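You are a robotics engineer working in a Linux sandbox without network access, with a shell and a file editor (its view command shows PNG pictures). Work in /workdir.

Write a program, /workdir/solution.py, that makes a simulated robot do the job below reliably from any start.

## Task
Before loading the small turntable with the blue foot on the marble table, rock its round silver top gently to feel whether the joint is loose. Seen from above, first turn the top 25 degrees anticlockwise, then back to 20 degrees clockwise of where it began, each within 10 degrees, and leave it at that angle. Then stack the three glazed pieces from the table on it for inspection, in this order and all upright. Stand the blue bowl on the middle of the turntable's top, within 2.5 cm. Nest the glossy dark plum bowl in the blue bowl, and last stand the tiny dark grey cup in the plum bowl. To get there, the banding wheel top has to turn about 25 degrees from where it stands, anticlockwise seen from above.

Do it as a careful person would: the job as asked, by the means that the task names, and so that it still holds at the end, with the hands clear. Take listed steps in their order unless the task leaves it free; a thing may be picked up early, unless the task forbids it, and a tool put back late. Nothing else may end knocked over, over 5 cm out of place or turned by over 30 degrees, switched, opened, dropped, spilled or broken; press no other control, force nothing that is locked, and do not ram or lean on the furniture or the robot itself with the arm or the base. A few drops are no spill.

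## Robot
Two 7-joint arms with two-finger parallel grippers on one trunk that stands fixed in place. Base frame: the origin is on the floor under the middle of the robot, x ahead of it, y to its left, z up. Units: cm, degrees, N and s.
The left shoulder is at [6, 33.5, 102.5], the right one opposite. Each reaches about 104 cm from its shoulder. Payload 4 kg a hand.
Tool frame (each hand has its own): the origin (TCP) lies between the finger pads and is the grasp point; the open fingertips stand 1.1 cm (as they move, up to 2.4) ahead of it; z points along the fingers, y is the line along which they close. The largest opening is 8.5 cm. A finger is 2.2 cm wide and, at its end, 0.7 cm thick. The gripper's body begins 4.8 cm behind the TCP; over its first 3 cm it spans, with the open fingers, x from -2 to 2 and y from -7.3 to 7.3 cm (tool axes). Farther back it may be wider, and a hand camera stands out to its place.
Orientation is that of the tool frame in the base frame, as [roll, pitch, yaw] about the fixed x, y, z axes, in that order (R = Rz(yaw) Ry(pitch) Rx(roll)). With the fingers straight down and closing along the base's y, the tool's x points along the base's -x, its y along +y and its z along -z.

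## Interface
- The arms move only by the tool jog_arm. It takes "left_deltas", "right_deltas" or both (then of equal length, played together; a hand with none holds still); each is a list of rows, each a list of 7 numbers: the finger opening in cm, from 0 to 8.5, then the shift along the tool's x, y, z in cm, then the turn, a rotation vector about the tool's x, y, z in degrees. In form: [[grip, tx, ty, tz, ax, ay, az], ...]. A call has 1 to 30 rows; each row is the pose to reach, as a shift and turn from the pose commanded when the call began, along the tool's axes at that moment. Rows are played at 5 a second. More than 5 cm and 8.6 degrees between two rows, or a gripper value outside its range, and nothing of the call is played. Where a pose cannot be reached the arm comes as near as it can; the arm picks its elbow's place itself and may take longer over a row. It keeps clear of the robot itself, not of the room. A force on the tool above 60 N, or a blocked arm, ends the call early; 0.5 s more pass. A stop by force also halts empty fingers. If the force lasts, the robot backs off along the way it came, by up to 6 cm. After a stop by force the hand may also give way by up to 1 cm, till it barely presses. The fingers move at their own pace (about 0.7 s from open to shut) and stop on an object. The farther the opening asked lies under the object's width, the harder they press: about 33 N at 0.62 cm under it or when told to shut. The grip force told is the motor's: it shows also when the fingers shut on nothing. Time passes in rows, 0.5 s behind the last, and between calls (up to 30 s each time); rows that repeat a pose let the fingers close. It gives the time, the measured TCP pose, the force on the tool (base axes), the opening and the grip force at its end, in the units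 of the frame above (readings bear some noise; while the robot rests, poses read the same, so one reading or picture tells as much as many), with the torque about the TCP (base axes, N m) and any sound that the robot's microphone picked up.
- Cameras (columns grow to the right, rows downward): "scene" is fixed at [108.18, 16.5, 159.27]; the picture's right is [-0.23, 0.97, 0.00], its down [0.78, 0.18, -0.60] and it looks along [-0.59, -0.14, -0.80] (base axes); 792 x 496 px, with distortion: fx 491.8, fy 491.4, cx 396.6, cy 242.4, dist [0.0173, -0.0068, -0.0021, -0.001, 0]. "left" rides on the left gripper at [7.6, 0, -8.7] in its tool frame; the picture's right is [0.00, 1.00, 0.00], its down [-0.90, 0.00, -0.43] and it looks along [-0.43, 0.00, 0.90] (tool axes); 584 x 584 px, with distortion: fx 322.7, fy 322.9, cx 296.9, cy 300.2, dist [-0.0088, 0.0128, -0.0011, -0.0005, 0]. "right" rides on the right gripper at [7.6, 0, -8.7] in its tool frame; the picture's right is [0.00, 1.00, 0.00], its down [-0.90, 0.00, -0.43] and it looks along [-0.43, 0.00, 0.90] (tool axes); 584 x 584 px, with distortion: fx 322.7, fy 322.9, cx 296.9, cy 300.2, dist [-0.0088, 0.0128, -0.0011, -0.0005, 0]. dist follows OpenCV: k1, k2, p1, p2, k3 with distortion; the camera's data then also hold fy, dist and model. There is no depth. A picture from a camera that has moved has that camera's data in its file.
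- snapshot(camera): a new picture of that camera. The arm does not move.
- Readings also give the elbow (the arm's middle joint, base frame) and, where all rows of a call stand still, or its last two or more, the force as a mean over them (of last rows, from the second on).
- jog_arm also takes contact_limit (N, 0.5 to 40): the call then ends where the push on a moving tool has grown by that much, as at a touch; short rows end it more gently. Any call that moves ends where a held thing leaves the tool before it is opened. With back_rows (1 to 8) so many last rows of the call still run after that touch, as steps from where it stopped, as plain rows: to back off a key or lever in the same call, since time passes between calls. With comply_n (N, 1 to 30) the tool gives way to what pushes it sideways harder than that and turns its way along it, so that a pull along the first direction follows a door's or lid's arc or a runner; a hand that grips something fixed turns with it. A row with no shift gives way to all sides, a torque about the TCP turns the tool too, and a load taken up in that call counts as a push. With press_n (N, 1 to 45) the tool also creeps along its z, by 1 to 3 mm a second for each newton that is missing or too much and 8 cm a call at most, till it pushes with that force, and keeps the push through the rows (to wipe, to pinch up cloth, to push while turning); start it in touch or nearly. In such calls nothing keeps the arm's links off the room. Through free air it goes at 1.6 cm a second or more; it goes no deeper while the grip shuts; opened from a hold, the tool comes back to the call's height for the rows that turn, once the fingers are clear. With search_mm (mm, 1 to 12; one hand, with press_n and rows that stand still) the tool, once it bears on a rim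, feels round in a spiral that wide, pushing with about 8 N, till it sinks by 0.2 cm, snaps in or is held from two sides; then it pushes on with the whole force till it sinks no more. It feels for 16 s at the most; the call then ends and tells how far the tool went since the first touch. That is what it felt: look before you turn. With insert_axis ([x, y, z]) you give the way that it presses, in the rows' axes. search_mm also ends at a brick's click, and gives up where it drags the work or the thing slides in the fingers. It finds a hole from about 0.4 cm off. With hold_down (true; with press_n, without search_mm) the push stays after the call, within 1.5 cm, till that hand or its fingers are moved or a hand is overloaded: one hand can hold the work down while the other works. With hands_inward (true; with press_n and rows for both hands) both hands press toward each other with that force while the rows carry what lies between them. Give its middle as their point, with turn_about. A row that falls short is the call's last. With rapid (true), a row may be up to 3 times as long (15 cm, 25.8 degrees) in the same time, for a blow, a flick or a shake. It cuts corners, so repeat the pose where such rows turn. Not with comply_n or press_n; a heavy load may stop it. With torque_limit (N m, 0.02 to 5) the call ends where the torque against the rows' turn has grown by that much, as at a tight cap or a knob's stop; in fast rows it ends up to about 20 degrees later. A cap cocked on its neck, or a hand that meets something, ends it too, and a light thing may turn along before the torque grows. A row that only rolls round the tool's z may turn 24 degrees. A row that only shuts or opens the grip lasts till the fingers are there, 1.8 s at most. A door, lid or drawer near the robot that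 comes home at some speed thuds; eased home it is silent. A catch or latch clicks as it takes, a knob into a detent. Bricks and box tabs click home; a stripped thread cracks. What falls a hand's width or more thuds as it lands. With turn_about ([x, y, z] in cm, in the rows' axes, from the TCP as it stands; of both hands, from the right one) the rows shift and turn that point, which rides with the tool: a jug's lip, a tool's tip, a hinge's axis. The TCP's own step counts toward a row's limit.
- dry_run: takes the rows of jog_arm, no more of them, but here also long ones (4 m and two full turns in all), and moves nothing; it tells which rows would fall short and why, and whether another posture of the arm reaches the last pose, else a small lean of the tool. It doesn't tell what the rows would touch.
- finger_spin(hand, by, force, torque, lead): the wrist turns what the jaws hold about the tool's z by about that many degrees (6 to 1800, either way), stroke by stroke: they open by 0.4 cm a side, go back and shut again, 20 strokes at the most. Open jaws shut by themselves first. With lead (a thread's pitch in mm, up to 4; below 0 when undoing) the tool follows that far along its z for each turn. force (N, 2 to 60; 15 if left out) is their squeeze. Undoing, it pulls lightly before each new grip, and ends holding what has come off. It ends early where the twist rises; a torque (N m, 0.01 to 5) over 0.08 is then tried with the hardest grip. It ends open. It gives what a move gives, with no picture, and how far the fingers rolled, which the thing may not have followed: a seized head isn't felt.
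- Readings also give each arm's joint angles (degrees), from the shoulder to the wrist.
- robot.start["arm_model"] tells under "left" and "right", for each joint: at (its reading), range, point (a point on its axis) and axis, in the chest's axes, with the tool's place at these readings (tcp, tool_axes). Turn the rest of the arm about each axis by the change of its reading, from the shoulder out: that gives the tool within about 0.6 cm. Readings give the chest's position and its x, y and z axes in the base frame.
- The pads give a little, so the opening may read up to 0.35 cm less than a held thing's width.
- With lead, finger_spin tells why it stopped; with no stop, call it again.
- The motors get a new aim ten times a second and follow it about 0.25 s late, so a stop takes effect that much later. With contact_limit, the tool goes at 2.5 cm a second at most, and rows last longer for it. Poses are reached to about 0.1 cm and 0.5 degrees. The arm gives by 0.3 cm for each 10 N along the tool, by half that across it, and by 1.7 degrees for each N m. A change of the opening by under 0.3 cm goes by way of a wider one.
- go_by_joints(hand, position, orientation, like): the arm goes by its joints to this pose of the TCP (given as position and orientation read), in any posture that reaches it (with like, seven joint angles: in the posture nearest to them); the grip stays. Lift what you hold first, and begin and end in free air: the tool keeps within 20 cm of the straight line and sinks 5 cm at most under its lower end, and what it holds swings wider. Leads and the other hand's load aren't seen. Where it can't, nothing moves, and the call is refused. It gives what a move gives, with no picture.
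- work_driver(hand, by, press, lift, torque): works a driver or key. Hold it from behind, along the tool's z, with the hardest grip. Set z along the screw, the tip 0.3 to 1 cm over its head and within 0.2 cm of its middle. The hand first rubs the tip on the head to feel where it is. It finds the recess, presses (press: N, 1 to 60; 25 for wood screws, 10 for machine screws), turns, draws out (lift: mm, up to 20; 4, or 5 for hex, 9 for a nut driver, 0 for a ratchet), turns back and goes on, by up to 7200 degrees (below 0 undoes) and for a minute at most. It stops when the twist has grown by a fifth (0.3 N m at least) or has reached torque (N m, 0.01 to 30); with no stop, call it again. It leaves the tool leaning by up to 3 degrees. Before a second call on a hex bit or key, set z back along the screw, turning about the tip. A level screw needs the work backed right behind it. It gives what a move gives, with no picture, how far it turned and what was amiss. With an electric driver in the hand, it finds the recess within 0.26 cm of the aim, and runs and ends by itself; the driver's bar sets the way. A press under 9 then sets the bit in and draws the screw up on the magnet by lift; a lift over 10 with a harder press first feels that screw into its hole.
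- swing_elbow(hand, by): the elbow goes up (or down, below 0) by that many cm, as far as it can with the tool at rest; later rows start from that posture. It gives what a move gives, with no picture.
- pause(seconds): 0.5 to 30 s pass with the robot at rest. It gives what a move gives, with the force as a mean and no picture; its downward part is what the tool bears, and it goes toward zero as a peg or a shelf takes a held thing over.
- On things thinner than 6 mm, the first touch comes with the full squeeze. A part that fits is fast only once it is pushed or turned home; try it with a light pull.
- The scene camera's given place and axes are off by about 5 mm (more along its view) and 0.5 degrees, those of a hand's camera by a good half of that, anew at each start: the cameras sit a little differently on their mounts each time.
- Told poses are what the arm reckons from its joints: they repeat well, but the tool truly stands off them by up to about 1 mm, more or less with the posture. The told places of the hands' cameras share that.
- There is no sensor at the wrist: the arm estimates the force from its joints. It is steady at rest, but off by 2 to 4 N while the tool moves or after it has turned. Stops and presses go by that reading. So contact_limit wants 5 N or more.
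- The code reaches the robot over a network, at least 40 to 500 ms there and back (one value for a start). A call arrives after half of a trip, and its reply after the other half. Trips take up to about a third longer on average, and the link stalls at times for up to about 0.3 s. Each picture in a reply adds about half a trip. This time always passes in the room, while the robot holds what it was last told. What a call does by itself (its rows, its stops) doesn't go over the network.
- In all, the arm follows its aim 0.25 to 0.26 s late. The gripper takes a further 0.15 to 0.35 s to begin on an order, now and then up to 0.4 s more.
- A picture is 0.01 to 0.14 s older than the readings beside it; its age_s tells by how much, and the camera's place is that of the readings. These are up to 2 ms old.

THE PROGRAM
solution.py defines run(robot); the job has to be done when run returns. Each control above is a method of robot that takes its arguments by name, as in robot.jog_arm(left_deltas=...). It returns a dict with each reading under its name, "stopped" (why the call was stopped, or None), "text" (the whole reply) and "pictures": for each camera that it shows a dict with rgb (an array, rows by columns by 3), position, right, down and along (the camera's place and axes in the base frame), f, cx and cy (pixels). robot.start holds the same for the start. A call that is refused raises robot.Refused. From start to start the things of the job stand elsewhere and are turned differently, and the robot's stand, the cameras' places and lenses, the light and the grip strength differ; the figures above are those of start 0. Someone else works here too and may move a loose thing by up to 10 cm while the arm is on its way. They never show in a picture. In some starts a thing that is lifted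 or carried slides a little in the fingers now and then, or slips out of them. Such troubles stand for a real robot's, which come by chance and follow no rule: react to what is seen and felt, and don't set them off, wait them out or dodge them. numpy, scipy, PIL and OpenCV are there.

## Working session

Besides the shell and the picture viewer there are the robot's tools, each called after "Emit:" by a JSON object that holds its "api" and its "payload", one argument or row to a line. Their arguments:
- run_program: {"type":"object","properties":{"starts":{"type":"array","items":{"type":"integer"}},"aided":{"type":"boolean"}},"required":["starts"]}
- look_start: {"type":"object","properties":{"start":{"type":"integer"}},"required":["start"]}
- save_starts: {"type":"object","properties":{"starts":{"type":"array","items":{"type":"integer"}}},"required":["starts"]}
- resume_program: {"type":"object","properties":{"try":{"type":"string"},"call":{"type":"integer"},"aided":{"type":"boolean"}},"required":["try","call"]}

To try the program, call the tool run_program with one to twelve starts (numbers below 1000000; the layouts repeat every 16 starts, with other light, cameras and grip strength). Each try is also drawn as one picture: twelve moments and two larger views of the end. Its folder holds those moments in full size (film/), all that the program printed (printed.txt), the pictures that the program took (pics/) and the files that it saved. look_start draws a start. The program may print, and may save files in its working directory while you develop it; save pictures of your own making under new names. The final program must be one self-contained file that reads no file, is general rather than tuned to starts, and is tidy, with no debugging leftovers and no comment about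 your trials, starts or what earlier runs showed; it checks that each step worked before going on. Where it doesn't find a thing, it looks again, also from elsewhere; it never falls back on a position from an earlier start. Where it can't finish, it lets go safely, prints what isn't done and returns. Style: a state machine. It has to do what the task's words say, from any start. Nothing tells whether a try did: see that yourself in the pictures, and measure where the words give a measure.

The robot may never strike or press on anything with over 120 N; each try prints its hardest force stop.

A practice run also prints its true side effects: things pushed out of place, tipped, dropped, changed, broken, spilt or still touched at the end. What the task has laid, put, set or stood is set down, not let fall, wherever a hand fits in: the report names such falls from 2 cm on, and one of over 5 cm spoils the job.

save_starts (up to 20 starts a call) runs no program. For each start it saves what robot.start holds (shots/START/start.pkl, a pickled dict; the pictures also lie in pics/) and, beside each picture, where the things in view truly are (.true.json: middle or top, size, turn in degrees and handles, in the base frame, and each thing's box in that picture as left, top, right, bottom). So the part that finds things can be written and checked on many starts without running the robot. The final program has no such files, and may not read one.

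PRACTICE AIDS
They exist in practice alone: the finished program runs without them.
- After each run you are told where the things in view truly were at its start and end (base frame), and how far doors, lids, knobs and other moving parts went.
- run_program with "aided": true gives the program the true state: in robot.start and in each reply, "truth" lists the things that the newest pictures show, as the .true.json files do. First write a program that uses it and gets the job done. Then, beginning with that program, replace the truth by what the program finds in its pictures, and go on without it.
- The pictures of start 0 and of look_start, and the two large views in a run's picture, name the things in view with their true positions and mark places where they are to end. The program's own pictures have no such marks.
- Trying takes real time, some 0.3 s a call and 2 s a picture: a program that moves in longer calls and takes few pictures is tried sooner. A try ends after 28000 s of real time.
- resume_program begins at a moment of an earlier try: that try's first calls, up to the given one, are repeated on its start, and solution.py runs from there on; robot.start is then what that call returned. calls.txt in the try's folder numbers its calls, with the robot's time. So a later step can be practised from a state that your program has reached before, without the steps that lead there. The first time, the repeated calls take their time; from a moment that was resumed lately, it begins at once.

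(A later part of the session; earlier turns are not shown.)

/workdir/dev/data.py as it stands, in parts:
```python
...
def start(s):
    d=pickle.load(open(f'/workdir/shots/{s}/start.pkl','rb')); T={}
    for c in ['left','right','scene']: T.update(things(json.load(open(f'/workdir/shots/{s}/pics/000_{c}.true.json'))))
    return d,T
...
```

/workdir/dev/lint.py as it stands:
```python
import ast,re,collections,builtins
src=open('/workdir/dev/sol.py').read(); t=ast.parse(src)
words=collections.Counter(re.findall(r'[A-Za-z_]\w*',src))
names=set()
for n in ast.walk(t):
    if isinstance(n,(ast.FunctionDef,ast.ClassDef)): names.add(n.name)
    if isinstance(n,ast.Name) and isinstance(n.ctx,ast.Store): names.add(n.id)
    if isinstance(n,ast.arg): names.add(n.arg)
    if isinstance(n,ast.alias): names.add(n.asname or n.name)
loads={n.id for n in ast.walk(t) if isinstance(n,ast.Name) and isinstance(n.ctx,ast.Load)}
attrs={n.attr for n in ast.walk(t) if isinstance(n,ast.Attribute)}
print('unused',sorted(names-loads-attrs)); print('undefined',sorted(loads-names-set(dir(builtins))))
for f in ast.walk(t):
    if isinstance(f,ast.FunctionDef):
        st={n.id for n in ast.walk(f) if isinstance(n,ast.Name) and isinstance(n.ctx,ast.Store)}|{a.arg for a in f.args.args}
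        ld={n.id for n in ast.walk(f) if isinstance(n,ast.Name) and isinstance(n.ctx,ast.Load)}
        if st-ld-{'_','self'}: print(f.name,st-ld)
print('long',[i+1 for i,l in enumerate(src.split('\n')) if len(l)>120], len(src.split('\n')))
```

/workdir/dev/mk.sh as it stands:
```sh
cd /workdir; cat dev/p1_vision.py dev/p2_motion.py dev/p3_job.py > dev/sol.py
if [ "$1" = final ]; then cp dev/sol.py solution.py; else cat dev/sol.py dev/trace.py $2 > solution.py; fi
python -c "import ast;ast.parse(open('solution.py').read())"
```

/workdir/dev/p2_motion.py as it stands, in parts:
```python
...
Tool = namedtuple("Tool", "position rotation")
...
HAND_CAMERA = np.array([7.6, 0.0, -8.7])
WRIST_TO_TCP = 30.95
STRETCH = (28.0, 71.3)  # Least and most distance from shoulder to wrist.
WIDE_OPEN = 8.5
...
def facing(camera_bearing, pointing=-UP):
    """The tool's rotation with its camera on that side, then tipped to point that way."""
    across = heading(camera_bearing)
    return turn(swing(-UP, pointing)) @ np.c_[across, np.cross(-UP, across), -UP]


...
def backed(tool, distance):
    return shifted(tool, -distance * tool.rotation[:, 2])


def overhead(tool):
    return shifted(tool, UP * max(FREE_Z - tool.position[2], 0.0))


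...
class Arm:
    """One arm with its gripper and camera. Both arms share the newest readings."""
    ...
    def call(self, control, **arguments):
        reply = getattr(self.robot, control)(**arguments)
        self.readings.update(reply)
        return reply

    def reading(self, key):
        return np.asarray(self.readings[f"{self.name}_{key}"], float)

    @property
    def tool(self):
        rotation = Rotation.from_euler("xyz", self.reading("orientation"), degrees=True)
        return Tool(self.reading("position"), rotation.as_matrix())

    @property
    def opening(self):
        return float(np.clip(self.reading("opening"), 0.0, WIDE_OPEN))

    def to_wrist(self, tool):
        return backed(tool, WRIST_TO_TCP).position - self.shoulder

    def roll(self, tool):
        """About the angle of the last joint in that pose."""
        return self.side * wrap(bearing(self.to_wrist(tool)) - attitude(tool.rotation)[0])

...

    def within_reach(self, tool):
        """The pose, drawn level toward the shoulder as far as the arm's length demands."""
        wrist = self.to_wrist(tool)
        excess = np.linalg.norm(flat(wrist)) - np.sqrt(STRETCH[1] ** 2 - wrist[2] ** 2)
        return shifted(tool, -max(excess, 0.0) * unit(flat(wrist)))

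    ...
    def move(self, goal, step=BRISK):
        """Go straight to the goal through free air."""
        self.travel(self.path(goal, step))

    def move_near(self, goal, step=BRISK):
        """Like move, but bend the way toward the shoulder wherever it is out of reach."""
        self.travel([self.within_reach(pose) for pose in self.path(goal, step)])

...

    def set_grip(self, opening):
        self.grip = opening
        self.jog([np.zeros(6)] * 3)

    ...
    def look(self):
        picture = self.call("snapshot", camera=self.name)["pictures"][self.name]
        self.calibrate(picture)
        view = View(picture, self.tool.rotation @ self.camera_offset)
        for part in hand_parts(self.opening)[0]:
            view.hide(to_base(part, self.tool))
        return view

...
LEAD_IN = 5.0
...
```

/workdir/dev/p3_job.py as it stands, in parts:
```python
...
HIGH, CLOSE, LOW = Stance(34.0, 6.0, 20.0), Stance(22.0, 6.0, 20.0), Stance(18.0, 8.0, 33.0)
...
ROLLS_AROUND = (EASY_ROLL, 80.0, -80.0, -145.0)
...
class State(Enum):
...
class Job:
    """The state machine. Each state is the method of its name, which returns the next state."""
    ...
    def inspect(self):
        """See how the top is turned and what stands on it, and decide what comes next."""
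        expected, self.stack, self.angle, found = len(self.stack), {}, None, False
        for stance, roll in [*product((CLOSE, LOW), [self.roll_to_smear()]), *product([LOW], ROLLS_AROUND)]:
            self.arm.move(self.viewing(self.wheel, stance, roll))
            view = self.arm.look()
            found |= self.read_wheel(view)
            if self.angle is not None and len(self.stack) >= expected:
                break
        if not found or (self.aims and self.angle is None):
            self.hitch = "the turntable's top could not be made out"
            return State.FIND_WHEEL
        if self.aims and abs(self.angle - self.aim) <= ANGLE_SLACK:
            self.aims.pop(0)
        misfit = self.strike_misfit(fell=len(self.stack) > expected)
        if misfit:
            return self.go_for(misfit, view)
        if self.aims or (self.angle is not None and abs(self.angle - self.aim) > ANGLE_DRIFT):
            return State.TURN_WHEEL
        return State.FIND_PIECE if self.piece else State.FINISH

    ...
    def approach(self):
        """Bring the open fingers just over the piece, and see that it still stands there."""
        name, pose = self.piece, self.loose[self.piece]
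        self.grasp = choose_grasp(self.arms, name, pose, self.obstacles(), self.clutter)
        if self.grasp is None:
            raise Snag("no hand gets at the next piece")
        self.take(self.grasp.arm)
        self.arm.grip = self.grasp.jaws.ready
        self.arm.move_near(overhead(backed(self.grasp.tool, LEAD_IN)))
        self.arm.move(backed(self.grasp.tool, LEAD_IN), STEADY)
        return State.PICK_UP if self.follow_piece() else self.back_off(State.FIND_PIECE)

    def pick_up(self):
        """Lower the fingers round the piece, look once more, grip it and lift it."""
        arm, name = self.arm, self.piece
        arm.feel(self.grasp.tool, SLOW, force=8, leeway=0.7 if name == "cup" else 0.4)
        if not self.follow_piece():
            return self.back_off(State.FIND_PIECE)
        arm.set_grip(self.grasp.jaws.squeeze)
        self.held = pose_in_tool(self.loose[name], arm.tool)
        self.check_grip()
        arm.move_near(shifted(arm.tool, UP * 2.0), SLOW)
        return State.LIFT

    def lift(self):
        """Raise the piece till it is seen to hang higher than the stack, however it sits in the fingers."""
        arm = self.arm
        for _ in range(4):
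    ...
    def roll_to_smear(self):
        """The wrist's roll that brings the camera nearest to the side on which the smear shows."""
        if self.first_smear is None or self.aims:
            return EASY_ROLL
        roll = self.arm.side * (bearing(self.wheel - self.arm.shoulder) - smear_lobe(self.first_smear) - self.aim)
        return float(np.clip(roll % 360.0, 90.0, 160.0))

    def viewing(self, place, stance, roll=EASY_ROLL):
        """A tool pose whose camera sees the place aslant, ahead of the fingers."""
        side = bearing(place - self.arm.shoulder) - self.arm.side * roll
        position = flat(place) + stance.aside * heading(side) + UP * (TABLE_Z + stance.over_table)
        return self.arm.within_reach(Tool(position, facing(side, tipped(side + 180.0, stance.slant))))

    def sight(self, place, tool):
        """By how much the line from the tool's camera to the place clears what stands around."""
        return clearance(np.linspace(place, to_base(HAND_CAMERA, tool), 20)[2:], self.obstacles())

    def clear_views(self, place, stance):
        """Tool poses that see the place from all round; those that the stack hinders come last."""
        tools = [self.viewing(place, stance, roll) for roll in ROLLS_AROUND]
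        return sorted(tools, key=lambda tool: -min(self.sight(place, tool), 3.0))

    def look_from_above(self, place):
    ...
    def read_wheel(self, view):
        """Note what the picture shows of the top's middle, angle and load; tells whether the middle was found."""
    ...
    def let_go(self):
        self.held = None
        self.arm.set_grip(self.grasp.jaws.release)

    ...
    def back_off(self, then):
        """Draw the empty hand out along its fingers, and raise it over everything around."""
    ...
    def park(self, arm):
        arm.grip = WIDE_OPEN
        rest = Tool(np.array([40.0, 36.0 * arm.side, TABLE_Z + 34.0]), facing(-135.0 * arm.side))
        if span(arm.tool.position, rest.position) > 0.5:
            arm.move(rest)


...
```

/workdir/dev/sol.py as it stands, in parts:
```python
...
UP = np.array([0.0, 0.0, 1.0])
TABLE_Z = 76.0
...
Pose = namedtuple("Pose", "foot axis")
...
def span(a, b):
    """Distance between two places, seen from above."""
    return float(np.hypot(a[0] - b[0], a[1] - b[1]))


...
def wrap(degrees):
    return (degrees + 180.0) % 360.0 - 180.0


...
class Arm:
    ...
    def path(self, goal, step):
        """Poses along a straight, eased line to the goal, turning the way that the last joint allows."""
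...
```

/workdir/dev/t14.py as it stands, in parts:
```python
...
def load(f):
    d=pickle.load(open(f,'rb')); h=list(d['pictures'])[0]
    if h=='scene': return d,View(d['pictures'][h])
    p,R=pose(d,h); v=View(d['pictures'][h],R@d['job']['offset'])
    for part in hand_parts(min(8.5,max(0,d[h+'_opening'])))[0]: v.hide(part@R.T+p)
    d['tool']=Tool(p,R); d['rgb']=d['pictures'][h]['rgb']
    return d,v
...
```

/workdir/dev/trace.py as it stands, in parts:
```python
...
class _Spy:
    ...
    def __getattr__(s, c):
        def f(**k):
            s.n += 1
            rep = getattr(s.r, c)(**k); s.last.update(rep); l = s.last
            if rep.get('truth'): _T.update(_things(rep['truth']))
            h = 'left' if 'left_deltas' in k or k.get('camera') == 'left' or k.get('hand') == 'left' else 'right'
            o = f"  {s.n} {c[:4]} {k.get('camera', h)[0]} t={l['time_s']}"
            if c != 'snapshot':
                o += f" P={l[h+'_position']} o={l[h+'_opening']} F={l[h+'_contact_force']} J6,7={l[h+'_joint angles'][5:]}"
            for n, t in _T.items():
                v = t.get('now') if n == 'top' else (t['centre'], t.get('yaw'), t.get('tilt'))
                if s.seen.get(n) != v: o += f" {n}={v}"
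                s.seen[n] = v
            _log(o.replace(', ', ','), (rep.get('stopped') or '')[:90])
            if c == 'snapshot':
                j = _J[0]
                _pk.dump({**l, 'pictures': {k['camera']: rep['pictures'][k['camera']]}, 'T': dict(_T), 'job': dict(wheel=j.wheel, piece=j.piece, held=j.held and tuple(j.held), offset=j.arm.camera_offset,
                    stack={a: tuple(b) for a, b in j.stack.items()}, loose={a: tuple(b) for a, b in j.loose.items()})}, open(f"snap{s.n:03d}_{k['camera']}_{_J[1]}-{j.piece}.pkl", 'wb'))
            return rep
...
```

```bash
cd /workdir; bash dev/mk.sh final; cat > dev/t44.py <<'E'
import pickle,glob,numpy as np,collections,os
np.set_printoptions(precision=0,suppress=True,linewidth=200)
c='dev/joints.pkl'; C=pickle.load(open(c,'rb')) if os.path.exists(c) else {}
for f in sorted(glob.glob('runs/0*/snap*.pkl')):
    if f in C: continue
    try: d=pickle.load(open(f,'rb'))
    except Exception: continue
    C[f]={k:d[k] for k in d if 'joint angles' in k or 'elbow' in k or 'position' in k or 'orientation' in k}
pickle.dump(C,open(c,'wb'))
runs=collections.defaultdict(list)
for f,d in C.items(): runs[f.split('/')[1]].append((f.split('/')[2],d))
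print(len(runs))
for h in('left','right'):
    A=np.array([d[h+'_joint angles'] for d in C.values() if h+'_joint angles' in d])
    print(h,'min',A.min(0),'max',A.max(0),'p1',np.percentile(A,1,axis=0),'p99',np.percentile(A,99,axis=0))
    for r,L in runs.items():
        bad=[(f,d) for f,d in L if h+'_joint angles' in d and (d[h+'_joint angles'][1]<3 or abs(d[h+'_joint angles'][0])>110 or abs(d[h+'_joint angles'][2])>140)]
        if bad: print(' ',r,len(bad),bad[0][0],np.array(bad[0][1][h+'_joint angles']),np.array(bad[0][1][h+'_position']),'last',np.array(bad[-1][1][h+'_joint angles']))
E
python dev/t44.py
```

```text
89
left min [ -76.   -1.  -84.   22.  -54.  -10. -124.] max [ 85.  75.  88. 132. 108. 113. 176.] p1 [-64.   4. -73.  28. -25.  39. -16.] p99 [ 66.  67.  63. 113.  52.  99. 173.]
  011_start10 1 snap074_left_findpiece-cup.pkl [-49.   2. -46.  99.  18.  69. 122.] [ 43.  44. 110.] last [-49.   2. -46.  99.  18.  69. 122.]
  011_start13 1 snap088_left_findpiece-cup.pkl [  9.   0. -26. 100.  17.  68. 124.] [ 41.  18. 110.] last [  9.   0. -26. 100.  17.  68. 124.]
  012_start22 1 snap079_left_findpiece-cup.pkl [ -2.   1. -20.  99.  17.  68. 124.] [ 44.  29. 110.] last [ -2.   1. -20.  99.  17.  68. 124.]
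  014_start218 1 snap081_left_findpiece-cup.pkl [-28.  -1. -22. 101.  16.  68. 124.] [ 41.  45. 110.] last [-28.  -1. -22. 101.  16.  68. 124.]
  018_start211 1 snap045_left_findpiece-cup.pkl [-10.   2. -34.  99.  17.  68. 124.] [ 44.  25. 110.] last [-10.   2. -34.  99.  17.  68. 124.]
  022_start10 1 snap114_left_findpiece-cup.pkl [-49.   2. -46.  99.  18.  68. 123.] [ 43.  44. 110.] last [-49.   2. -46.  99.  18.  68. 123.]
right min [-154.  -49. -136.   15.  -66.  -77.  -83.] max [ 75.  76.  81. 144. 147. 117. 171.] p1 [ -68.    4. -102.   28.   -3.   21.  -25.] p99 [ 37.  68.   8. 117.  67. 101. 140.]
  002_start0 6 snap06_right_side.pkl [ -96.   -2. -120.  144.  115.   17.   46.] [ 43. -24.  97.] last [-154.  -49. -136.   66.  146.  -76.   16.]
  011_start13 2 snap073_right_findpiece-cup.pkl [-10.  -7. -31. 105.  13.  67. 127.] [ 39. -26. 110.] last [ -8.  -6. -29. 105.  13.  68. 126.]
  011_start7 1 snap027_right_findpiece-blue.pkl [-52.   2. -77. 100.  19.  68. 122.] [ 43. -25. 110.] last [-52.   2. -77. 100.  19.  68. 122.]
  012_start23 1 snap027_right_findpiece-blue.pkl [-15.  -0. -39. 100.  17.  68. 124.] [ 43. -25. 110.] last [-15.  -0. -39. 100.  17.  68. 124.]
  019_start7 1 snap027_right_findpiece-blue.pkl [-51.   2. -77. 100.  19.  69. 122.] [ 43. -25. 110.] last [-51.   2. -77. 100.  19.  69. 122.]
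  022_start13 2 snap092_right_findpiece-cup.pkl [ -0.  -6. -23. 105.  15.  68. 124.] [ 39. -26. 110.] last [  1.  -9. -23. 107.  13.  68. 126.]
  028_start231 1 snap027_right_findpiece-blue.pkl [-47.   1. -71. 100.  18.  68. 123.] [ 43. -25. 110.] last [-47.   1. -71. 100.  18.  68. 123.]
```

```bash
cd /workdir; sed -n 72,92p runs/029_start308/calls.txt; ls -t dev | head -30; grep -l "aims" dev/*.py; cat dev/inj.sh; python - <<'E'
import pickle,numpy as np
from scipy.spatial.transform import Rotation as Ro
C=pickle.load(open('/workdir/dev/joints.pkl','rb'))
import collections
B=collections.defaultdict(list)
for f,d in C.items():
    if f<'runs/008': continue
    for h,s in(('left',1),('right',-1)):
        if f'_{h}_' not in f: continue
        R=Ro.from_euler('xyz',d[h+'_orientation'],degrees=True).as_matrix()
        w=np.array(d[h+'_position'])-30.95*R[:,2]-[6,33.5*s,102.5]
        D=np.linalg.norm(w-[0,0,42.1])
        if D<36: B[f.split('_')[-1][:-4],int(D//3*3)].append(d[h+'_joint angles'][:3])
for k in sorted(B): A=np.array(B[k]); print(k,len(A),A.min(0),A.max(0))
E
```

```text
72 146.1 s snapshot
73 148.1 s jog_arm
74 149.8 s jog_arm
75 152.5 s jog_arm
76 153.7 s jog_arm
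77 156.9 s jog_arm
78 157.2 s snapshot
79 157.7 s snapshot
80 158.0 s snapshot
81 162.9 s jog_arm
82 164.6 s jog_arm
83 164.8 s snapshot
84 168.1 s jog_arm
85 171.2 s jog_arm
86 171.4 s snapshot
87 175.0 s jog_arm
88 175.2 s snapshot
89 177.2 s jog_arm
90 179.2 s jog_arm
91 179.4 s snapshot
92 182.8 s jog_arm
joints.pkl
t44.py
sol.py
probe308.py
cand_029.py
t43.py
p3_job.py
p2_motion.py
t42.py
t41.py
t40.py
lint.py
e8x.py
e7b.py
e7.py
x6.py
p1_vision.py
x5.py
t36.py
inj.sh
e8.py
x4.py
t35.py
x3.py
t34.py
x2.py
t33.py
trace.py
x1.py
sol_old.py
dev/banked_013.py
dev/cand_029.py
dev/e7.py
dev/e7b.py
dev/p3_job.py
dev/sol.py
dev/sol_old.py
dev/x4.py
cd /workdir; (echo "_DROP='$1'.split(); _KNOCK='$2'.split(); _SEAT='$3'.split(); _SALT=${4:-0}; _VISITS=${5:-10}"; cat dev/e8.py) > dev/e8x.py; bash dev/mk.sh dev dev/e8x.py
('findpiece-blue', 30) 5 [-55.8  -0.2 -82.4] [-14.7   3.4 -38.6]
('findpiece-blue', 33) 6 [-41.6   9.9 -85.5] [-34.7  19.8 -68.5]
('findpiece-cup', 24) 1 [  0.9  -8.7 -23.4] [  0.9  -8.7 -23.4]
('findpiece-cup', 27) 3 [ -9.7  -6.8 -30.7] [ -0.3  -6.1 -23.2]
('findpiece-cup', 30) 7 [-49.4  -1.1 -95.2] [  9.4  24.9 -19.7]
('findpiece-cup', 33) 22 [-54.8   3.5 -71.1] [23.7 14.1  4.5]
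('lying-cup', 33) 1 [-39.   11.2 -72.1] [-39.   11.2 -72.1]
```

```bash
cd /workdir/dev; cat e7b.py; python - <<'E'
def sub(f,a,b):
    s=open(f).read(); assert s.count(a)==1,(f,a,s.count(a)); open(f,'w').write(s.replace(a,b))
sub('p2_motion.py','''WRIST_TO_TCP = 30.95
''','''UPPER_ARM, FOREARM, WRIST_TO_TCP = 42.1, 31.4, 30.95
''')
sub('p2_motion.py','''    def to_wrist(self, tool):
''','''    @property
    def mirrored(self):
        """Whether the shoulder has flipped over, so that its first joint soon comes to its end."""
        first, second = self.reading("joint angles")[:2]
        return abs(first) > 90.0 and second < 0.0

    def to_wrist(self, tool):
''')
sub('p2_motion.py','''    def within_reach(self, tool):
''','''    def cramped(self, tool):
        """Whether the upper arm stands about upright in that pose, where the shoulder may flip over."""
        return np.linalg.norm(self.to_wrist(tool) - UP * UPPER_ARM) < FOREARM + 3.0

    def within_reach(self, tool):
''')
sub('p2_motion.py','''    def set_grip(self, opening):
''','''    def unwind(self):
        """Flip a mirrored shoulder back; the tool must be in free air."""
        if self.mirrored:
            first, second, third, *rest = self.reading("joint angles").tolist()
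            self.call("go_by_joints", hand=self.name, position=self.reading("position").tolist(),
                      orientation=self.reading("orientation").tolist(),
                      like=[wrap(first + 180.0), -second, wrap(third + 180.0), *rest])

    def set_grip(self, opening):
''')
sub('p3_job.py','''        expected, self.stack, self.angle, found = len(self.stack), {}, None, False
        for stance, roll in [*product((CLOSE, LOW), [self.roll_to_smear()]), *product([LOW], ROLLS_AROUND)]:
            self.arm.move(self.viewing(self.wheel, stance, roll))
            view = self.arm.look()
            found |= self.read_wheel(view)
            if self.angle is not None and len(self.stack) >= expected:
                break
        if not found or (self.aims and self.angle is None):
            self.hitch = "the turntable's top could not be made out"
''','''        expected, found = self.stack, False
        looks = [*product((CLOSE, LOW), [self.roll_to_smear()]), *product([LOW], ROLLS_AROUND)]
        for index, (stance, roll) in enumerate(looks):
            self.arm.move(self.viewing(self.wheel, stance, roll))
            view = self.arm.look()
            if index == 0:
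                self.stack, self.angle = {}, None
            found |= self.read_wheel(view)
            if self.angle is not None and len(self.stack) >= len(expected):
                break
        if not found or (self.aims and self.angle is None):
            self.stack, self.hitch = expected, "the turntable's top could not be made out"
''')
sub('p3_job.py','fell=len(self.stack) > expected)','fell=len(self.stack) > len(expected))')
sub('p3_job.py','''        self.arm.move_near(overhead(backed(self.grasp.tool, LEAD_IN)))
''','''        self.arm.move_near(overhead(backed(self.grasp.tool, LEAD_IN)))
        self.arm.unwind()
''')
sub('p3_job.py','''            return State.LIFT
        if self.held:
            self.let_go()
        return self.back_off(State.FIND_WHEEL if self.wheel is None else State.INSPECT)
''','''            return State.PUT_BACK if self.arm.mirrored else State.LIFT
        if self.held:
            self.let_go()
        return self.back_off(State.FIND_WHEEL if self.wheel is None or self.arm.mirrored else State.INSPECT)
''')
sub('p3_job.py','''        """Tool poses that see the place from all round; those that the stack hinders come last."""
        tools = [self.viewing(place, stance, roll) for roll in ROLLS_AROUND]
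        return sorted(tools, key=lambda tool: -min(self.sight(place, tool), 3.0))
''','''        """Tool poses that see the place from all round; hindered and cramped ones come last."""
        tools = [self.viewing(place, stance, roll) for roll in ROLLS_AROUND]
        return sorted(tools, key=lambda tool: float(self.arm.cramped(tool)) - min(self.sight(place, tool), 3.0))
''')
sub('p3_job.py','''        rest = Tool(np.array([40.0, 36.0 * arm.side, TABLE_Z + 34.0]), facing(-135.0 * arm.side))
        if span(arm.tool.position, rest.position) > 0.5:
            arm.move(rest)
''','''        rest = Tool(np.array([43.0, 36.0 * arm.side, TABLE_Z + 34.0]), facing(-135.0 * arm.side))
        if span(arm.tool.position, rest.position) > 0.5:
            arm.move(rest)
        arm.unwind()
''')
s=open('trace.py').read()
s=s.replace("J6,7={l[h+'_joint angles'][5:]}","J={[round(x) for x in l[h+'_joint angles']]}")
open('trace.py','w').write(s)
E
cat > probe308.py <<'E'

def run(robot):
    st = robot.start
    st['pictures'] = {h: robot.snapshot(camera=h)['pictures'][h] for h in ('left', 'right')}
    Arm.cramped = lambda self, tool: False
    j = Job(_Spy(robot)); _J[:] = [j, '']
    a = j.arm
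    j.wheel = np.array([55.0, 6.0, 82.4]); j.aims = []
    j.stack = {'blue': Pose(np.array([55, 5.7, 82.4]), UP), 'plum': Pose(np.array([55, 5.5, 83.0]), UP)}
    def show(t): print(t, np.round(a.reading('joint angles')), a.tool.position, a.mirrored, a.readings['time_s'])
    def flip():
        for place in ([51.7, 43.9, 76], [48, 44, 76], [45, 40, 76]):
            a.move(j.viewing(np.array(place, float), HIGH)); show('look')
            a.move_near(Tool(np.array([51.7, 43.9, 99.0]), facing(-90))); show('overhead')
            if a.mirrored: return
            a.move_near(Tool(np.array([56.7, 43.9, 99.0]), facing(-90))); show('overhead2')
            if a.mirrored: return
    flip()
    try: a.unwind(); print(a.readings['text'][-300:])
    except robot.Refused as e: print('refused', e)
    show('unwound')
    j.park(a); show('park')
    flip()
    try: a.move(Tool(np.array([55, 0, 102.0]), facing(-135)))
    except Snag as e: print(e)
    show('across')
    try: a.unwind()
    except robot.Refused as e: print('refused', e)
    show('unwound?')
    j.park(a); show('park')
E
cd /workdir; bash dev/mk.sh dev dev/probe308.py; python dev/lint.py
```

```text
MOST_VISITS = 6
def run(robot):
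    j = Job(_Spy(robot)); _J[:] = [j, '']
    j.aims = []
    j.stack = {'blue': Pose(np.array([55,6,82.4]), UP)}
    rw = j.read_wheel
    def r(v): ok = rw(v); j.angle = -20.; return ok
    j.read_wheel = r
    try: j.run()
    except Exception: _log(_tb.format_exc()); raise
    _log('END', {n: (t['centre'], t.get('tilt'), t.get('now')) for n, t in _T.items()})
unused ['_', '__init__', 'approach', 'carry', 'find_piece', 'inspect', 'lift', 'pick_up', 'recover', 'set_down', 'study_fallen_cup', 'turn_wheel']
undefined ['trouble']
long [] 1392
```

Emit:
{"api": "resume_program", "payload": {
  "try": "029_start308",
  "call": 81
}}

```text
start 308: the program ran to its end; ended at 210 s after 17 calls; force stops 0; side effects: none; picture: runs/031_start308/film.png
truly, at the start (base frame, cm): banding wheel top middle [55.0, 6.0, 81.7], turned to 90.0 degrees (shut 0.0, open 360.0); glazed bowl middle [54.4, -24.0, 79.1], turned -92.0 degrees; banding wheel plate top [55.0, 6.0, 82.4], turned 180.0 degrees; glazed bowl middle [76.8, -8.0, 78.8], turned 43.0 degrees; glazed bowl top [54.4, -24.0, 76.6], turned -92.0 degrees; glazed cup middle [51.7, 43.9, 78.3], turned -2.0 degrees; plum bowl top [76.8, -8.0, 76.6], turned 43.0 degrees; calliper leg middle [52.9, -34.7, 76.6], turned to 0.0 degrees (shut 0.0, open 60.0); banding wheel middle [55.0, 6.0, 78.1], turned 90.0 degrees; stirring stick middle [77.9, 27.0, 85.3], turned -177.0 degrees; calliper wing nut middle [45.5, -37.0, 77.4], turned to 0.0 degrees (shut 0.0, open 180.0); glaze brush middle [77.1, 28.0, 85.4], turned -174.0 degrees; glaze jar lid middle [78.0, 42.0, 84.4], turned -90.0 degrees; wooden callipers middle [54.3, -38.8, 76.9], turned 180.0 degrees; glaze jar middle [78.0, 42.0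, 80.4], turned -90.0 degrees; brush beaker middle [80.0, 28.0, 80.8], turned 180.0 degrees
truly, at the end (base frame, cm): banding wheel top middle [55.0, 6.0, 81.7], turned to 68.5 degrees (shut 0.0, open 360.0); glazed bowl middle [55.0, 5.7, 85.6], turned -5.0 degrees; banding wheel plate top [55.0, 6.0, 82.4], turned 158.0 degrees; glazed bowl middle [55.0, 5.5, 85.9], turned 103.0 degrees; glazed bowl top [55.0, 5.7, 83.0], turned -5.0 degrees; glazed cup middle [51.7, 43.9, 78.3], turned -2.0 degrees; plum bowl top [55.0, 5.5, 83.6], turned 103.0 degrees; calliper wing nut middle [45.5, -37.0, 77.4], turned to 0.0 degrees (shut 0.0, open 180.0); calliper leg middle [52.9, -34.7, 76.6], turned to 0.0 degrees (shut 0.0, open 60.0); wooden callipers middle [54.3, -38.8, 76.9], turned 180.0 degrees; rubber stamp middle [51.0, -55.0, 79.5], turned -90.0 degrees; wine glass middle [72.0, -46.0, 85.7], turned 180.0 degrees; glaze jar lid middle [78.0, 42.0, 84.4], turned -90.0 degrees; stirring stick middle [77.9, 27.0, 85.3], turned -177.0 degrees; glaze brush middle [77.1, 28.0, 85.4], turned -174.0 degrees
truly, parts that move: banding wheel top turns from 0 (shut) to 360 (open) degrees: 90 at the start, 68.5 to 115.1 on the way, 68.5 at the end; calliper leg turns from 0 (shut) to 60 (open) degrees: 0 at the start, 0 to 0 on the way, 0 at the end; calliper wing nut turns from 0 (shut) to 180 (open) degrees: 0 at the start, 0 to 0 on the way, 0 at the end
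look [120. -38.  74.  96.  56.  96.  88.] [ 47.61  39.51 109.95] True 165.3
overhead [123. -51.  92.  87.  51.  90.  61.] [51.76 43.84 98.92] True 168.2
e: [-0.1, -1.2, 0.0]
right_moment: [0.41, 0.07, 0.02]
right_opening: 8.52
right_gripper_force: 0.0
right_joint angles: [-67.4, 21.4, -86.3, 90.8, 21.4, 87.7, 115.7]
right_elbow: [10.59, -47.1, 141.89]
chest position: [0.0, 0.01, 102.48]
chest axes: [[1.0, 0.0, 0.0], [0.0, 1.0, 0.0], [0.0, 0.0, 1.0]]
unwound [-53.  50. -83.  84.  49.  88.  62.] [51.72 43.83 98.93] False 177.0
park [ -55.   43. -104.   86.   42.  102.   93.] [ 43.07  35.95 110.03] False 179.5
look [ -55.   38. -102.   93.   57.   96.   88.] [ 47.63  39.5  109.99] False 181.0
overhead [-53.  50. -84.  84.  50.  89.  62.] [51.78 43.91 98.93] False 183.9
overhead2 [-46.  53. -80.  73.  52.  93.  65.] [56.71 43.95 99.08] False 185.3
look [ -62.   36. -108.   99.   54.   94.   86.] [ 44.02  39.5  109.93] False 188.2
overhead [-53.  50. -83.  84.  49.  88.  62.] [51.7  43.9  98.93] False 191.2
overhead2 [-46.  53. -80.  73.  52.  92.  65.] [56.63 43.87 99.04] False 192.4
look [ -64.   33. -114.  104.   50.   94.   83.] [ 40.69  35.9  109.89] False 195.6
overhead [-53.  49. -82.  84.  48.  88.  63.] [51.71 43.77 98.97] False 198.7
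overhead2 [-46.  52. -79.  74.  51.  92.  66.] [56.68 43.91 99.01] False 200.1
across [ 12.  56. -75.  49.  55. 101.  75.] [ 55.16   0.02 101.94] False 204.9
unwound? [ 12.  56. -75.  49.  55. 101.  75.] [ 55.16   0.02 101.94] False 204.9
park [ -56.   42. -104.   86.   42.  102.   93.] [ 43.01  36.06 110.07] False 209.5
```

Emit:
{"api": "save_starts", "payload": {
  "starts": [308]
}}

```text
shots/308: start.pkl, pics/000_scene.true.json, pics/000_right.true.json, pics/000_left.true.json
```

```bash
cd /workdir; python - <<'E'
import pickle,glob,numpy as np
np.set_printoptions(precision=0,suppress=True,linewidth=200)
R={'left':[],'right':[]}
for f in sorted(glob.glob('shots/*/start.pkl'),key=lambda f:int(f.split('/')[1])):
    d=pickle.load(open(f,'rb')); s=int(f.split('/')[1])
    for h in R: R[h].append([s,*d[h+'_joint angles'],*d[h+'_position'],*d[h+'_elbow']])
for h in R:
    A=np.array(R[h]); print(h,'\n',A.min(0),'\n',A.max(0))
    print(A[np.argsort(A[:,2])[:8]]); print(A[np.argsort(-abs(A[:,5]))[:4]]); print(A[-1])
E
```

```text
left 
 [  0. -42. -51. -87.  74.   5.  74. 127.  41.  10. 101.  14.  29. 130.] 
 [308. 140.  33.  84.  90.  51.  97. 164.  52.  33. 111.  29.  56. 144.]
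[[308. 132. -51.  84.  90.  51.  94. 134.  50.  33. 102.  28.  56. 130.]
 [ 34. 140. -45.  83.  87.  45.  97. 127.  48.  26. 106.  29.  51. 133.]
 [ 58.   1.  12. -25.  89.   5.  80. 154.  42.  19. 108.  14.  33. 144.]
 [ 26.   1.  13. -26.  89.   6.  79. 152.  42.  18. 107.  15.  33. 143.]
 [  0.  -5.  13. -34.  86.   7.  83. 151.  42.  19. 109.  15.  34. 144.]
 [ 31.  -1.  14. -30.  88.   7.  81. 151.  42.  18. 107.  16.  34. 143.]
 [ 51.   5.  14. -25.  82.   6.  86. 151.  43.  17. 110.  16.  33. 143.]
 [ 46.  -6.  14. -35.  90.   8.  79. 150.  42.  19. 107.  16.  35. 143.]]
[[308. 132. -51.  84.  90.  51.  94. 134.  50.  33. 102.  28.  56. 130.]
 [ 34. 140. -45.  83.  87.  45.  97. 127.  48.  26. 106.  29.  51. 133.]
 [ 52. -39.  33. -77.  89.  32.  84. 141.  47.  28. 104.  23.  48. 138.]
 [ 56. -39.  27. -87.  88.  27.  91. 132.  41.  22. 110.  20.  45. 140.]]
[308. 132. -51.  84.  90.  51.  94. 134.  50.  33. 102.  28.  56. 130.]
right 
 [   0.  -44.   14.  -86.   73.  -20.   77. -154.   40.  -38.  101.   15.  -52.  135.] 
 [308.  30.  39.  54.  92.  39.  91. 149.  53. -13. 111.  29. -25. 143.]
[[  2. -17.  14. -47.  90.  10.  80. 149.  41. -20. 107.  15. -37. 143.]
 [ 35. -15.  15. -47.  83.  11.  87. 148.  42. -19. 111.  16. -36. 143.]
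 [ 50. -17.  15. -50.  86.  12.  85. 147.  42. -19. 110.  16. -37. 143.]
 [ 34. -14.  16. -49.  84.  12.  86. 146.  42. -18. 110.  17. -37. 143.]
 [ 51. -11.  16. -46.  80.  11.  88. 146.  42. -18. 111.  17. -36. 143.]
 [ 39. -11.  16. -46.  84.  12.  84. 145.  42. -18. 109.  17. -36. 143.]
 [ 49.   0.  16. -34.  79.   9.  87. 146.  43. -16. 111.  18. -34. 143.]
 [ 24.   2.  17. -32.  80.   9.  86. 146.  43. -15. 110.  18. -33. 143.]]
[[ 41. -41.  39. -84.  92.  39.  84. 134.  46. -28. 102.  25. -51. 135.]
 [ 21. -44.  38. -86.  91.  38.  87. 136.  46. -29. 104.  23. -52. 136.]
 [ 12. -42.  37. -84.  90.  37.  87. 137.  46. -29. 104.  24. -50. 136.]
 [  5. -41.  36. -83.  88.  35.  87. 138.  47. -28. 105.  23. -50. 137.]]
[308.  -1.  33. -40.  76.  21.  79. 142.  52. -14. 101.  28. -34. 138.]
```

Emit:
{"api": "save_starts", "payload": {
  "starts": [60,61,62,63,64,65,66,67,68,69,70,71,72,73,74,75,76,77,78,79]
}}

```text
shots/60: start.pkl, pics/000_scene.true.json, pics/000_right.true.json, pics/000_left.true.json
shots/61: start.pkl, pics/000_scene.true.json, pics/000_right.true.json, pics/000_left.true.json
shots/62: start.pkl, pics/000_scene.true.json, pics/000_right.true.json, pics/000_left.true.json
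shots/63: start.pkl, pics/000_scene.true.json, pics/000_right.true.json, pics/000_left.true.json
shots/64: start.pkl, pics/000_scene.true.json, pics/000_right.true.json, pics/000_left.true.json
shots/65: start.pkl, pics/000_scene.true.json, pics/000_right.true.json, pics/000_left.true.json
shots/66: start.pkl, pics/000_scene.true.json, pics/000_right.true.json, pics/000_left.true.json
shots/67: start.pkl, pics/000_scene.true.json, pics/000_right.true.json, pics/000_left.true.json
shots/68: start.pkl, pics/000_scene.true.json, pics/000_right.true.json, pics/000_left.true.json
shots/69: start.pkl, pics/000_scene.true.json, pics/000_right.true.json, pics/000_left.true.json
shots/70: start.pkl, pics/000_scene.true.json, pics/000_right.true.json, pics/000_left.true.json
shots/71: start.pkl, pics/000_scene.true.json, pics/000_right.true.json, pics/000_left.true.json
shots/72: start.pkl, pics/000_scene.true.json, pics/000_right.true.json, pics/000_left.true.json
shots/73: start.pkl, pics/000_scene.true.json, pics/000_right.true.json, pics/000_left.true.json
shots/74: start.pkl, pics/000_scene.true.json, pics/000_right.true.json, pics/000_left.true.json
shots/75: start.pkl, pics/000_scene.true.json, pics/000_right.true.json, pics/000_left.true.json
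shots/76: start.pkl, pics/000_scene.true.json, pics/000_right.true.json, pics/000_left.true.json
shots/77: start.pkl, pics/000_scene.true.json, pics/000_right.true.json, pics/000_left.true.json
shots/78: start.pkl, pics/000_scene.true.json, pics/000_right.true.json, pics/000_left.true.json
shots/79: start.pkl, pics/000_scene.true.json, pics/000_right.true.json, pics/000_left.true.json
```

Emit:
{"api": "save_starts", "payload": {
  "starts": [80,81,82,83,84,85,86,87,88,89,90,91,92,93,94,95,96,97,98,99]
}}

```text
shots/80: start.pkl, pics/000_scene.true.json, pics/000_right.true.json, pics/000_left.true.json
shots/81: start.pkl, pics/000_scene.true.json, pics/000_right.true.json, pics/000_left.true.json
shots/82: start.pkl, pics/000_scene.true.json, pics/000_right.true.json, pics/000_left.true.json
shots/83: start.pkl, pics/000_scene.true.json, pics/000_right.true.json, pics/000_left.true.json
shots/84: start.pkl, pics/000_scene.true.json, pics/000_right.true.json, pics/000_left.true.json
shots/85: start.pkl, pics/000_scene.true.json, pics/000_right.true.json, pics/000_left.true.json
shots/86: start.pkl, pics/000_scene.true.json, pics/000_right.true.json, pics/000_left.true.json
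shots/87: start.pkl, pics/000_scene.true.json, pics/000_right.true.json, pics/000_left.true.json
shots/88: start.pkl, pics/000_scene.true.json, pics/000_right.true.json, pics/000_left.true.json
shots/89: start.pkl, pics/000_scene.true.json, pics/000_right.true.json, pics/000_left.true.json
shots/90: start.pkl, pics/000_scene.true.json, pics/000_right.true.json, pics/000_left.true.json
shots/91: start.pkl, pics/000_scene.true.json, pics/000_right.true.json, pics/000_left.true.json
shots/92: start.pkl, pics/000_scene.true.json, pics/000_right.true.json, pics/000_left.true.json
shots/93: start.pkl, pics/000_scene.true.json, pics/000_right.true.json, pics/000_left.true.json
shots/94: start.pkl, pics/000_scene.true.json, pics/000_right.true.json, pics/000_left.true.json
shots/95: start.pkl, pics/000_scene.true.json, pics/000_right.true.json, pics/000_left.true.json
shots/96: start.pkl, pics/000_scene.true.json, pics/000_right.true.json, pics/000_left.true.json
shots/97: start.pkl, pics/000_scene.true.json, pics/000_right.true.json, pics/000_left.true.json
shots/98: start.pkl, pics/000_scene.true.json, pics/000_right.true.json, pics/000_left.true.json
shots/99: start.pkl, pics/000_scene.true.json, pics/000_right.true.json, pics/000_left.true.json
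```

Emit:
{"api": "save_starts", "payload": {
  "starts": [112,113,114,115,116,117,118,119,120,121,122,123,124,125,126,127,128,129,130,131]
}}

```text
shots/112: start.pkl, pics/000_scene.true.json, pics/000_right.true.json, pics/000_left.true.json
shots/113: start.pkl, pics/000_scene.true.json, pics/000_right.true.json, pics/000_left.true.json
shots/114: start.pkl, pics/000_scene.true.json, pics/000_right.true.json, pics/000_left.true.json
shots/115: start.pkl, pics/000_scene.true.json, pics/000_right.true.json, pics/000_left.true.json
shots/116: start.pkl, pics/000_scene.true.json, pics/000_right.true.json, pics/000_left.true.json
shots/117: start.pkl, pics/000_scene.true.json, pics/000_right.true.json, pics/000_left.true.json
shots/118: start.pkl, pics/000_scene.true.json, pics/000_right.true.json, pics/000_left.true.json
shots/119: start.pkl, pics/000_scene.true.json, pics/000_right.true.json, pics/000_left.true.json
shots/120: start.pkl, pics/000_scene.true.json, pics/000_right.true.json, pics/000_left.true.json
shots/121: start.pkl, pics/000_scene.true.json, pics/000_right.true.json, pics/000_left.true.json
shots/122: start.pkl, pics/000_scene.true.json, pics/000_right.true.json, pics/000_left.true.json
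shots/123: start.pkl, pics/000_scene.true.json, pics/000_right.true.json, pics/000_left.true.json
shots/124: start.pkl, pics/000_scene.true.json, pics/000_right.true.json, pics/000_left.true.json
shots/125: start.pkl, pics/000_scene.true.json, pics/000_right.true.json, pics/000_left.true.json
shots/126: start.pkl, pics/000_scene.true.json, pics/000_right.true.json, pics/000_left.true.json
shots/127: start.pkl, pics/000_scene.true.json, pics/000_right.true.json, pics/000_left.true.json
shots/128: start.pkl, pics/000_scene.true.json, pics/000_right.true.json, pics/000_left.true.json
shots/129: start.pkl, pics/000_scene.true.json, pics/000_right.true.json, pics/000_left.true.json
shots/130: start.pkl, pics/000_scene.true.json, pics/000_right.true.json, pics/000_left.true.json
shots/131: start.pkl, pics/000_scene.true.json, pics/000_right.true.json, pics/000_left.true.json
```

Emit:
{"api": "save_starts", "payload": {
  "starts": [132,133,134,135,136,137,138,139,140,141,142,143,144,145,146,147,148,149,150,151]
}}

```text
shots/132: start.pkl, pics/000_scene.true.json, pics/000_right.true.json, pics/000_left.true.json
shots/133: start.pkl, pics/000_scene.true.json, pics/000_right.true.json, pics/000_left.true.json
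shots/134: start.pkl, pics/000_scene.true.json, pics/000_right.true.json, pics/000_left.true.json
shots/135: start.pkl, pics/000_scene.true.json, pics/000_right.true.json, pics/000_left.true.json
shots/136: start.pkl, pics/000_scene.true.json, pics/000_right.true.json, pics/000_left.true.json
shots/137: start.pkl, pics/000_scene.true.json, pics/000_right.true.json, pics/000_left.true.json
shots/138: start.pkl, pics/000_scene.true.json, pics/000_right.true.json, pics/000_left.true.json
shots/139: start.pkl, pics/000_scene.true.json, pics/000_right.true.json, pics/000_left.true.json
shots/140: start.pkl, pics/000_scene.true.json, pics/000_right.true.json, pics/000_left.true.json
shots/141: start.pkl, pics/000_scene.true.json, pics/000_right.true.json, pics/000_left.true.json
shots/142: start.pkl, pics/000_scene.true.json, pics/000_right.true.json, pics/000_left.true.json
shots/143: start.pkl, pics/000_scene.true.json, pics/000_right.true.json, pics/000_left.true.json
shots/144: start.pkl, pics/000_scene.true.json, pics/000_right.true.json, pics/000_left.true.json
shots/145: start.pkl, pics/000_scene.true.json, pics/000_right.true.json, pics/000_left.true.json
shots/146: start.pkl, pics/000_scene.true.json, pics/000_right.true.json, pics/000_left.true.json
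shots/147: start.pkl, pics/000_scene.true.json, pics/000_right.true.json, pics/000_left.true.json
shots/148: start.pkl, pics/000_scene.true.json, pics/000_right.true.json, pics/000_left.true.json
shots/149: start.pkl, pics/000_scene.true.json, pics/000_right.true.json, pics/000_left.true.json
shots/150: start.pkl, pics/000_scene.true.json, pics/000_right.true.json, pics/000_left.true.json
shots/151: start.pkl, pics/000_scene.true.json, pics/000_right.true.json, pics/000_left.true.json
```

```bash
cd /workdir; cat > dev/t45.py <<'E'
import pickle,glob,numpy as np
np.set_printoptions(precision=0,suppress=True,linewidth=200)
R={'left':[],'right':[]}
for f in sorted(glob.glob('shots/*/start.pkl'),key=lambda f:int(f.split('/')[1])):
    d=pickle.load(open(f,'rb')); s=int(f.split('/')[1])
    for h in R: R[h].append([s,*d[h+'_joint angles'],*d[h+'_position'],*d[h+'_elbow'],d[h+'_orientation'][2]])
for h in R:
    A=np.array(R[h]); print(h,len(A),'\n',A.min(0),'\n',A.max(0))
    print(A[(abs(A[:,1])>60)|(A[:,2]<5)|(A[:,3]>0)|(A[:,7]<100)|(A[:,7]>165)|(A[:,6]<60)|(abs(A[:,5])>42)])
E
python dev/t45.py
```

```text
left 141 
 [   0.  -44.  -51. -105.   67.    4.   73.  122.   39.    9.  101.   13.   29.  130. -180.] 
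 [308. 140.  37.  84.  92.  51. 100. 164.  54.  33. 112.  30.  56. 144. 180.]
[[ 34. 140. -45.  83.  87.  45.  97. 127.  48.  26. 106.  29.  51. 133. 180.]
 [308. 132. -51.  84.  90.  51.  94. 134.  50.  33. 102.  28.  56. 130. 180.]]
right 141 
 [   0.  -46.  -28.  -88.   73.  -27.   77. -154.   39.  -38.  101.   13.  -52.  135. -180.] 
 [308. 128.  39.  80.  92.  39.  94. 152.  53. -12. 111.  29. -21. 144. 180.]
[[  13.   30.   25.   54.   87.  -20.   79. -154.   50.  -38.  103.   22.  -25.  141. -180.]
 [  93.   38.   29.   66.   87.  -27.   81. -151.   51.  -35.  103.   23.  -21.  139.  180.]
 [ 143.  128.  -28.   80.   92.   28.   93.  132.   39.  -24.  111.   19.  -48.  140.  180.]]
```

```bash
cd /workdir; python - <<'E'
import glob,re,ast,collections
C=collections.Counter()
for f in sorted(glob.glob('runs/0*/log.txt')):
    L=open(f).read().splitlines()
    e=[l for l in L if l.startswith('END')]
    if not e or f<'runs/011': continue
    try: d=ast.literal_eval(e[0][e[0].index('{'):])
    except Exception: continue
    if 'plum' not in d or d['plum'][0][2]<85: continue
    C[d['plum'][1]]+=1
    if d['plum'][1]>2 or d['cup'][1]>3: print(f[5:-8],d['blue'][0],d['plum'][:2],d['cup'][:2])
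print(sorted(C.items()))
E
for r in 028_start231 028_start236 028_start232; do echo $r; awk '/SET_DOWN plum/{f=1} /FIND_PIECE cup/{f=0} f' runs/$r/log.txt | cut -c1-230; done
```

```text
011_start10 [50.2, 1.3, 85.6] ([49.9, 1.1, 86.1], 6) ([49.5, 0.9, 86.3], 6)
011_start7 [54.9, 0.6, 85.6] ([54.7, 0.3, 86.1], 6) ([54.8, 0.3, 86.2], 6)
012_start20 [55.0, 5.7, 85.6] ([54.7, 5.4, 86.2], 6) ([54.8, 5.3, 86.3], 6)
014_start211 [54.9, 6.1, 85.6] ([54.9, 6.1, 85.9], 0) ([65.3, 19.1, 78.2], 83)
014_start217 [60.0, 0.9, 85.6] ([59.7, 0.7, 86.2], 7) ([59.6, 0.8, 86.3], 7)
022_start3 [55.2, 6.1, 85.6] ([55.0, 5.9, 86.1], 4) ([53.9, 5.9, 86.3], 4)
022_start5 [54.8, -4.2, 85.6] ([54.7, -4.2, 85.9], 0) ([55.6, -4.4, 85.9], 81)
023_start5 [54.8, -4.2, 85.6] ([54.7, -4.2, 85.9], 0) ([55.6, -4.4, 85.9], 81)
024_start3 [55.2, 6.1, 85.6] ([55.1, 5.9, 86.1], 4) ([55.0, 5.8, 86.2], 4)
028_start231 [55.2, 1.0, 85.6] ([55.0, 0.7, 86.2], 6) ([54.8, 0.7, 86.3], 6)
028_start236 [55.1, -4.1, 85.6] ([54.9, -4.3, 86.1], 5) ([54.7, -4.3, 86.2], 5)
[(0, 58), (1, 1), (2, 1), (4, 2), (5, 1), (6, 4), (7, 1)]
028_start231
SET_DOWN plum
  71 snap r t=142.5 
    > read_hold [-0.09  4.58  8.33] plum@[55.08  0.92 96.07] lean 0.6 err [-0.02  0.22 -0.13] true 1
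    > read_seat True [55.01  1.05 83.  ]
  72 jog_ r t=146.0 P=[50.84,-3.96,92.94] o=0.37 F=[-0.6,-0.9,-2.7] J6,7=[54.3,75.8] plum=([55.1,0.9,88.9],34.0,0) 
  73 snap r t=146.0 plum=([55.1,0.9,89.0],34.0,0) 
    > read_hold [-0.13  4.62  8.42] plum@[55.04  1.07 88.77] lean 0.3 err [-0.06  0.17 -0.23] true 0
  74 jog_ r t=148.6 P=[50.98,-3.74,91.59] o=0.37 F=[0.7,-1.3,-1.8] J6,7=[54.5,75.5] plum=([55.1,1.0,87.5],34.0,1) 
  75 jog_ r t=150.4 P=[51.05,-3.75,91.59] o=2.99 F=[0.6,-0.5,-0.7] J6,7=[54.6,75.6] top=70.5 plum=([55.0,0.7,86.2],34.0,6) 
  76 jog_ r t=153.2 P=[50.59,-4.42,95.01] o=2.99 F=[0.4,0.9,-1.2] J6,7=[58.4,78.0] 
  77 jog_ r t=154.4 P=[50.56,-4.4,99.01] o=2.99 F=[1.0,0.6,0.0] J6,7=[63.9,80.6] 
INSPECT cup
  78 jog_ r t=157.6 P=[49.0,-0.6,98.01] o=8.49 F=[-0.2,0.2,0.1] J6,7=[65.1,112.2] 
  79 snap r t=157.6 
    > read_wheel [54.83  0.93 82.4 ] angle -21.0 true -19.5 blue@[54.89  0.91 85.55] lean 0.0 err [-0.31 -0.09 -0.05] true 0 | plum@[54.59  0.66 86.18] lean 5.7 err [-0.41 -0.04 -0.02] true 6
  80 snap r t=157.6 
028_start236
SET_DOWN plum
  69 snap r t=135.2 
    > read_hold [-0.47  4.43  8.28] plum@[54.94 -4.1  95.87] lean 0.4 err [-0.06  0.1  -0.03] true 1
    > read_seat True [54.89 -4.04 83.  ]
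  70 jog_ r t=138.2 P=[49.7,-7.83,92.81] o=0.41 F=[1.0,-0.3,-3.0] J6,7=[44.8,74.2] plum=([55.0,-4.1,88.9],-120.0,1) 
  71 snap r t=138.2 plum=([55.1,-4.1,88.9],-120.0,0) 
    > read_hold [-0.49  4.43  8.18] plum@[54.91 -4.07 88.91] lean 0.3 err [-0.19  0.03  0.01] true 0
  72 jog_ r t=140.5 P=[50.17,-7.45,91.63] o=0.41 F=[0.3,-3.0,-2.1] J6,7=[48.7,74.4] top=69.9 blue=([55.1,-4.1,85.6],45.0,1) plum=([55.3,-3.9,87.3],-120.0,3) 
  73 jog_ r t=142.2 P=[50.15,-7.48,91.67] o=2.99 F=[-0.3,-0.3,-0.2] J6,7=[49.1,74.6] top=70.2 blue=([55.1,-4.1,85.6],45.0,0) plum=([54.9,-4.3,86.1],-121.0,5) 
  74 jog_ r t=144.8 P=[49.66,-7.84,95.08] o=2.99 F=[1.1,-0.7,-1.0] J6,7=[53.6,77.1] 
  75 jog_ r t=145.9 P=[49.54,-7.9,99.04] o=2.99 F=[0.2,-0.4,-1.2] J6,7=[59.4,79.7] 
INSPECT cup
  76 jog_ r t=149.1 P=[49.04,-5.16,97.96] o=8.47 F=[2.8,0.1,-0.2] J6,7=[57.8,116.2] 
  77 snap r t=149.1 
    > read_wheel [54.9  -4.05 82.4 ] angle -21.0 true -19.8 blue@[54.98 -4.14 85.55] lean 0.0 err [-0.12 -0.04 -0.05] true 0 | plum@[54.62 -4.38 86.23] lean 5.4 err [-0.28 -0.08  0.13] true 5
  78 snap r t=149.1 
028_start232
SET_DOWN plum
  62 snap r t=114.8 
    > read_hold [0.42 3.95 9.06] plum@[60.13  5.89 96.08] lean 0.2 err [-0.07 -0.01  0.08] true 0
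    > read_seat True [60.07  5.97 83.  ]
  63 jog_ r t=117.8 P=[55.69,0.97,93.23] o=0.4 F=[0.8,2.4,-1.6] J6,7=[45.4,85.7] plum=([60.1,6.0,88.7],-13.0,0) 
  64 snap r t=117.8 
    > read_hold [0.45 3.87 8.99] plum@[59.99  5.97 88.8 ] lean 1.0 err [-0.11 -0.03  0.1 ] true 0
  65 jog_ r t=119.9 P=[55.89,1.17,91.81] o=0.4 F=[-1.0,-1.5,-1.9] J6,7=[43.7,84.6] top=70.0 plum=([60.3,6.2,87.2],-13.0,1) 
  66 jog_ r t=121.6 P=[55.94,1.19,91.82] o=3.0 F=[-0.1,-0.8,-1.8] J6,7=[43.9,84.6] top=69.0 blue=([60.1,5.9,85.6],-40.0,0) plum=([60.0,5.9,85.9],-10.0,0) 
  67 jog_ r t=124.2 P=[55.21,0.41,95.18] o=3.0 F=[-1.8,-0.7,-1.8] J6,7=[47.7,85.8] 
  68 jog_ r t=125.2 P=[55.23,0.42,98.95] o=3.0 F=[-2.1,-2.1,0.0] J6,7=[53.7,86.8] 
INSPECT cup
  69 jog_ r t=128.5 P=[54.26,4.29,98.03] o=8.47 F=[-2.5,-2.5,1.9] J6,7=[59.1,129.4] 
  70 snap r t=128.5 
    > read_wheel [60.02  5.99 82.4 ] angle -22.0 true -21.0 blue@[60.03  5.92 85.55] lean 0.0 err [-0.07  0.02 -0.05] true 0 | plum@[59.92  5.76 86.06] lean 3.1 err [-0.08 -0.14  0.16] true 0
  71 snap r t=128.5 
```

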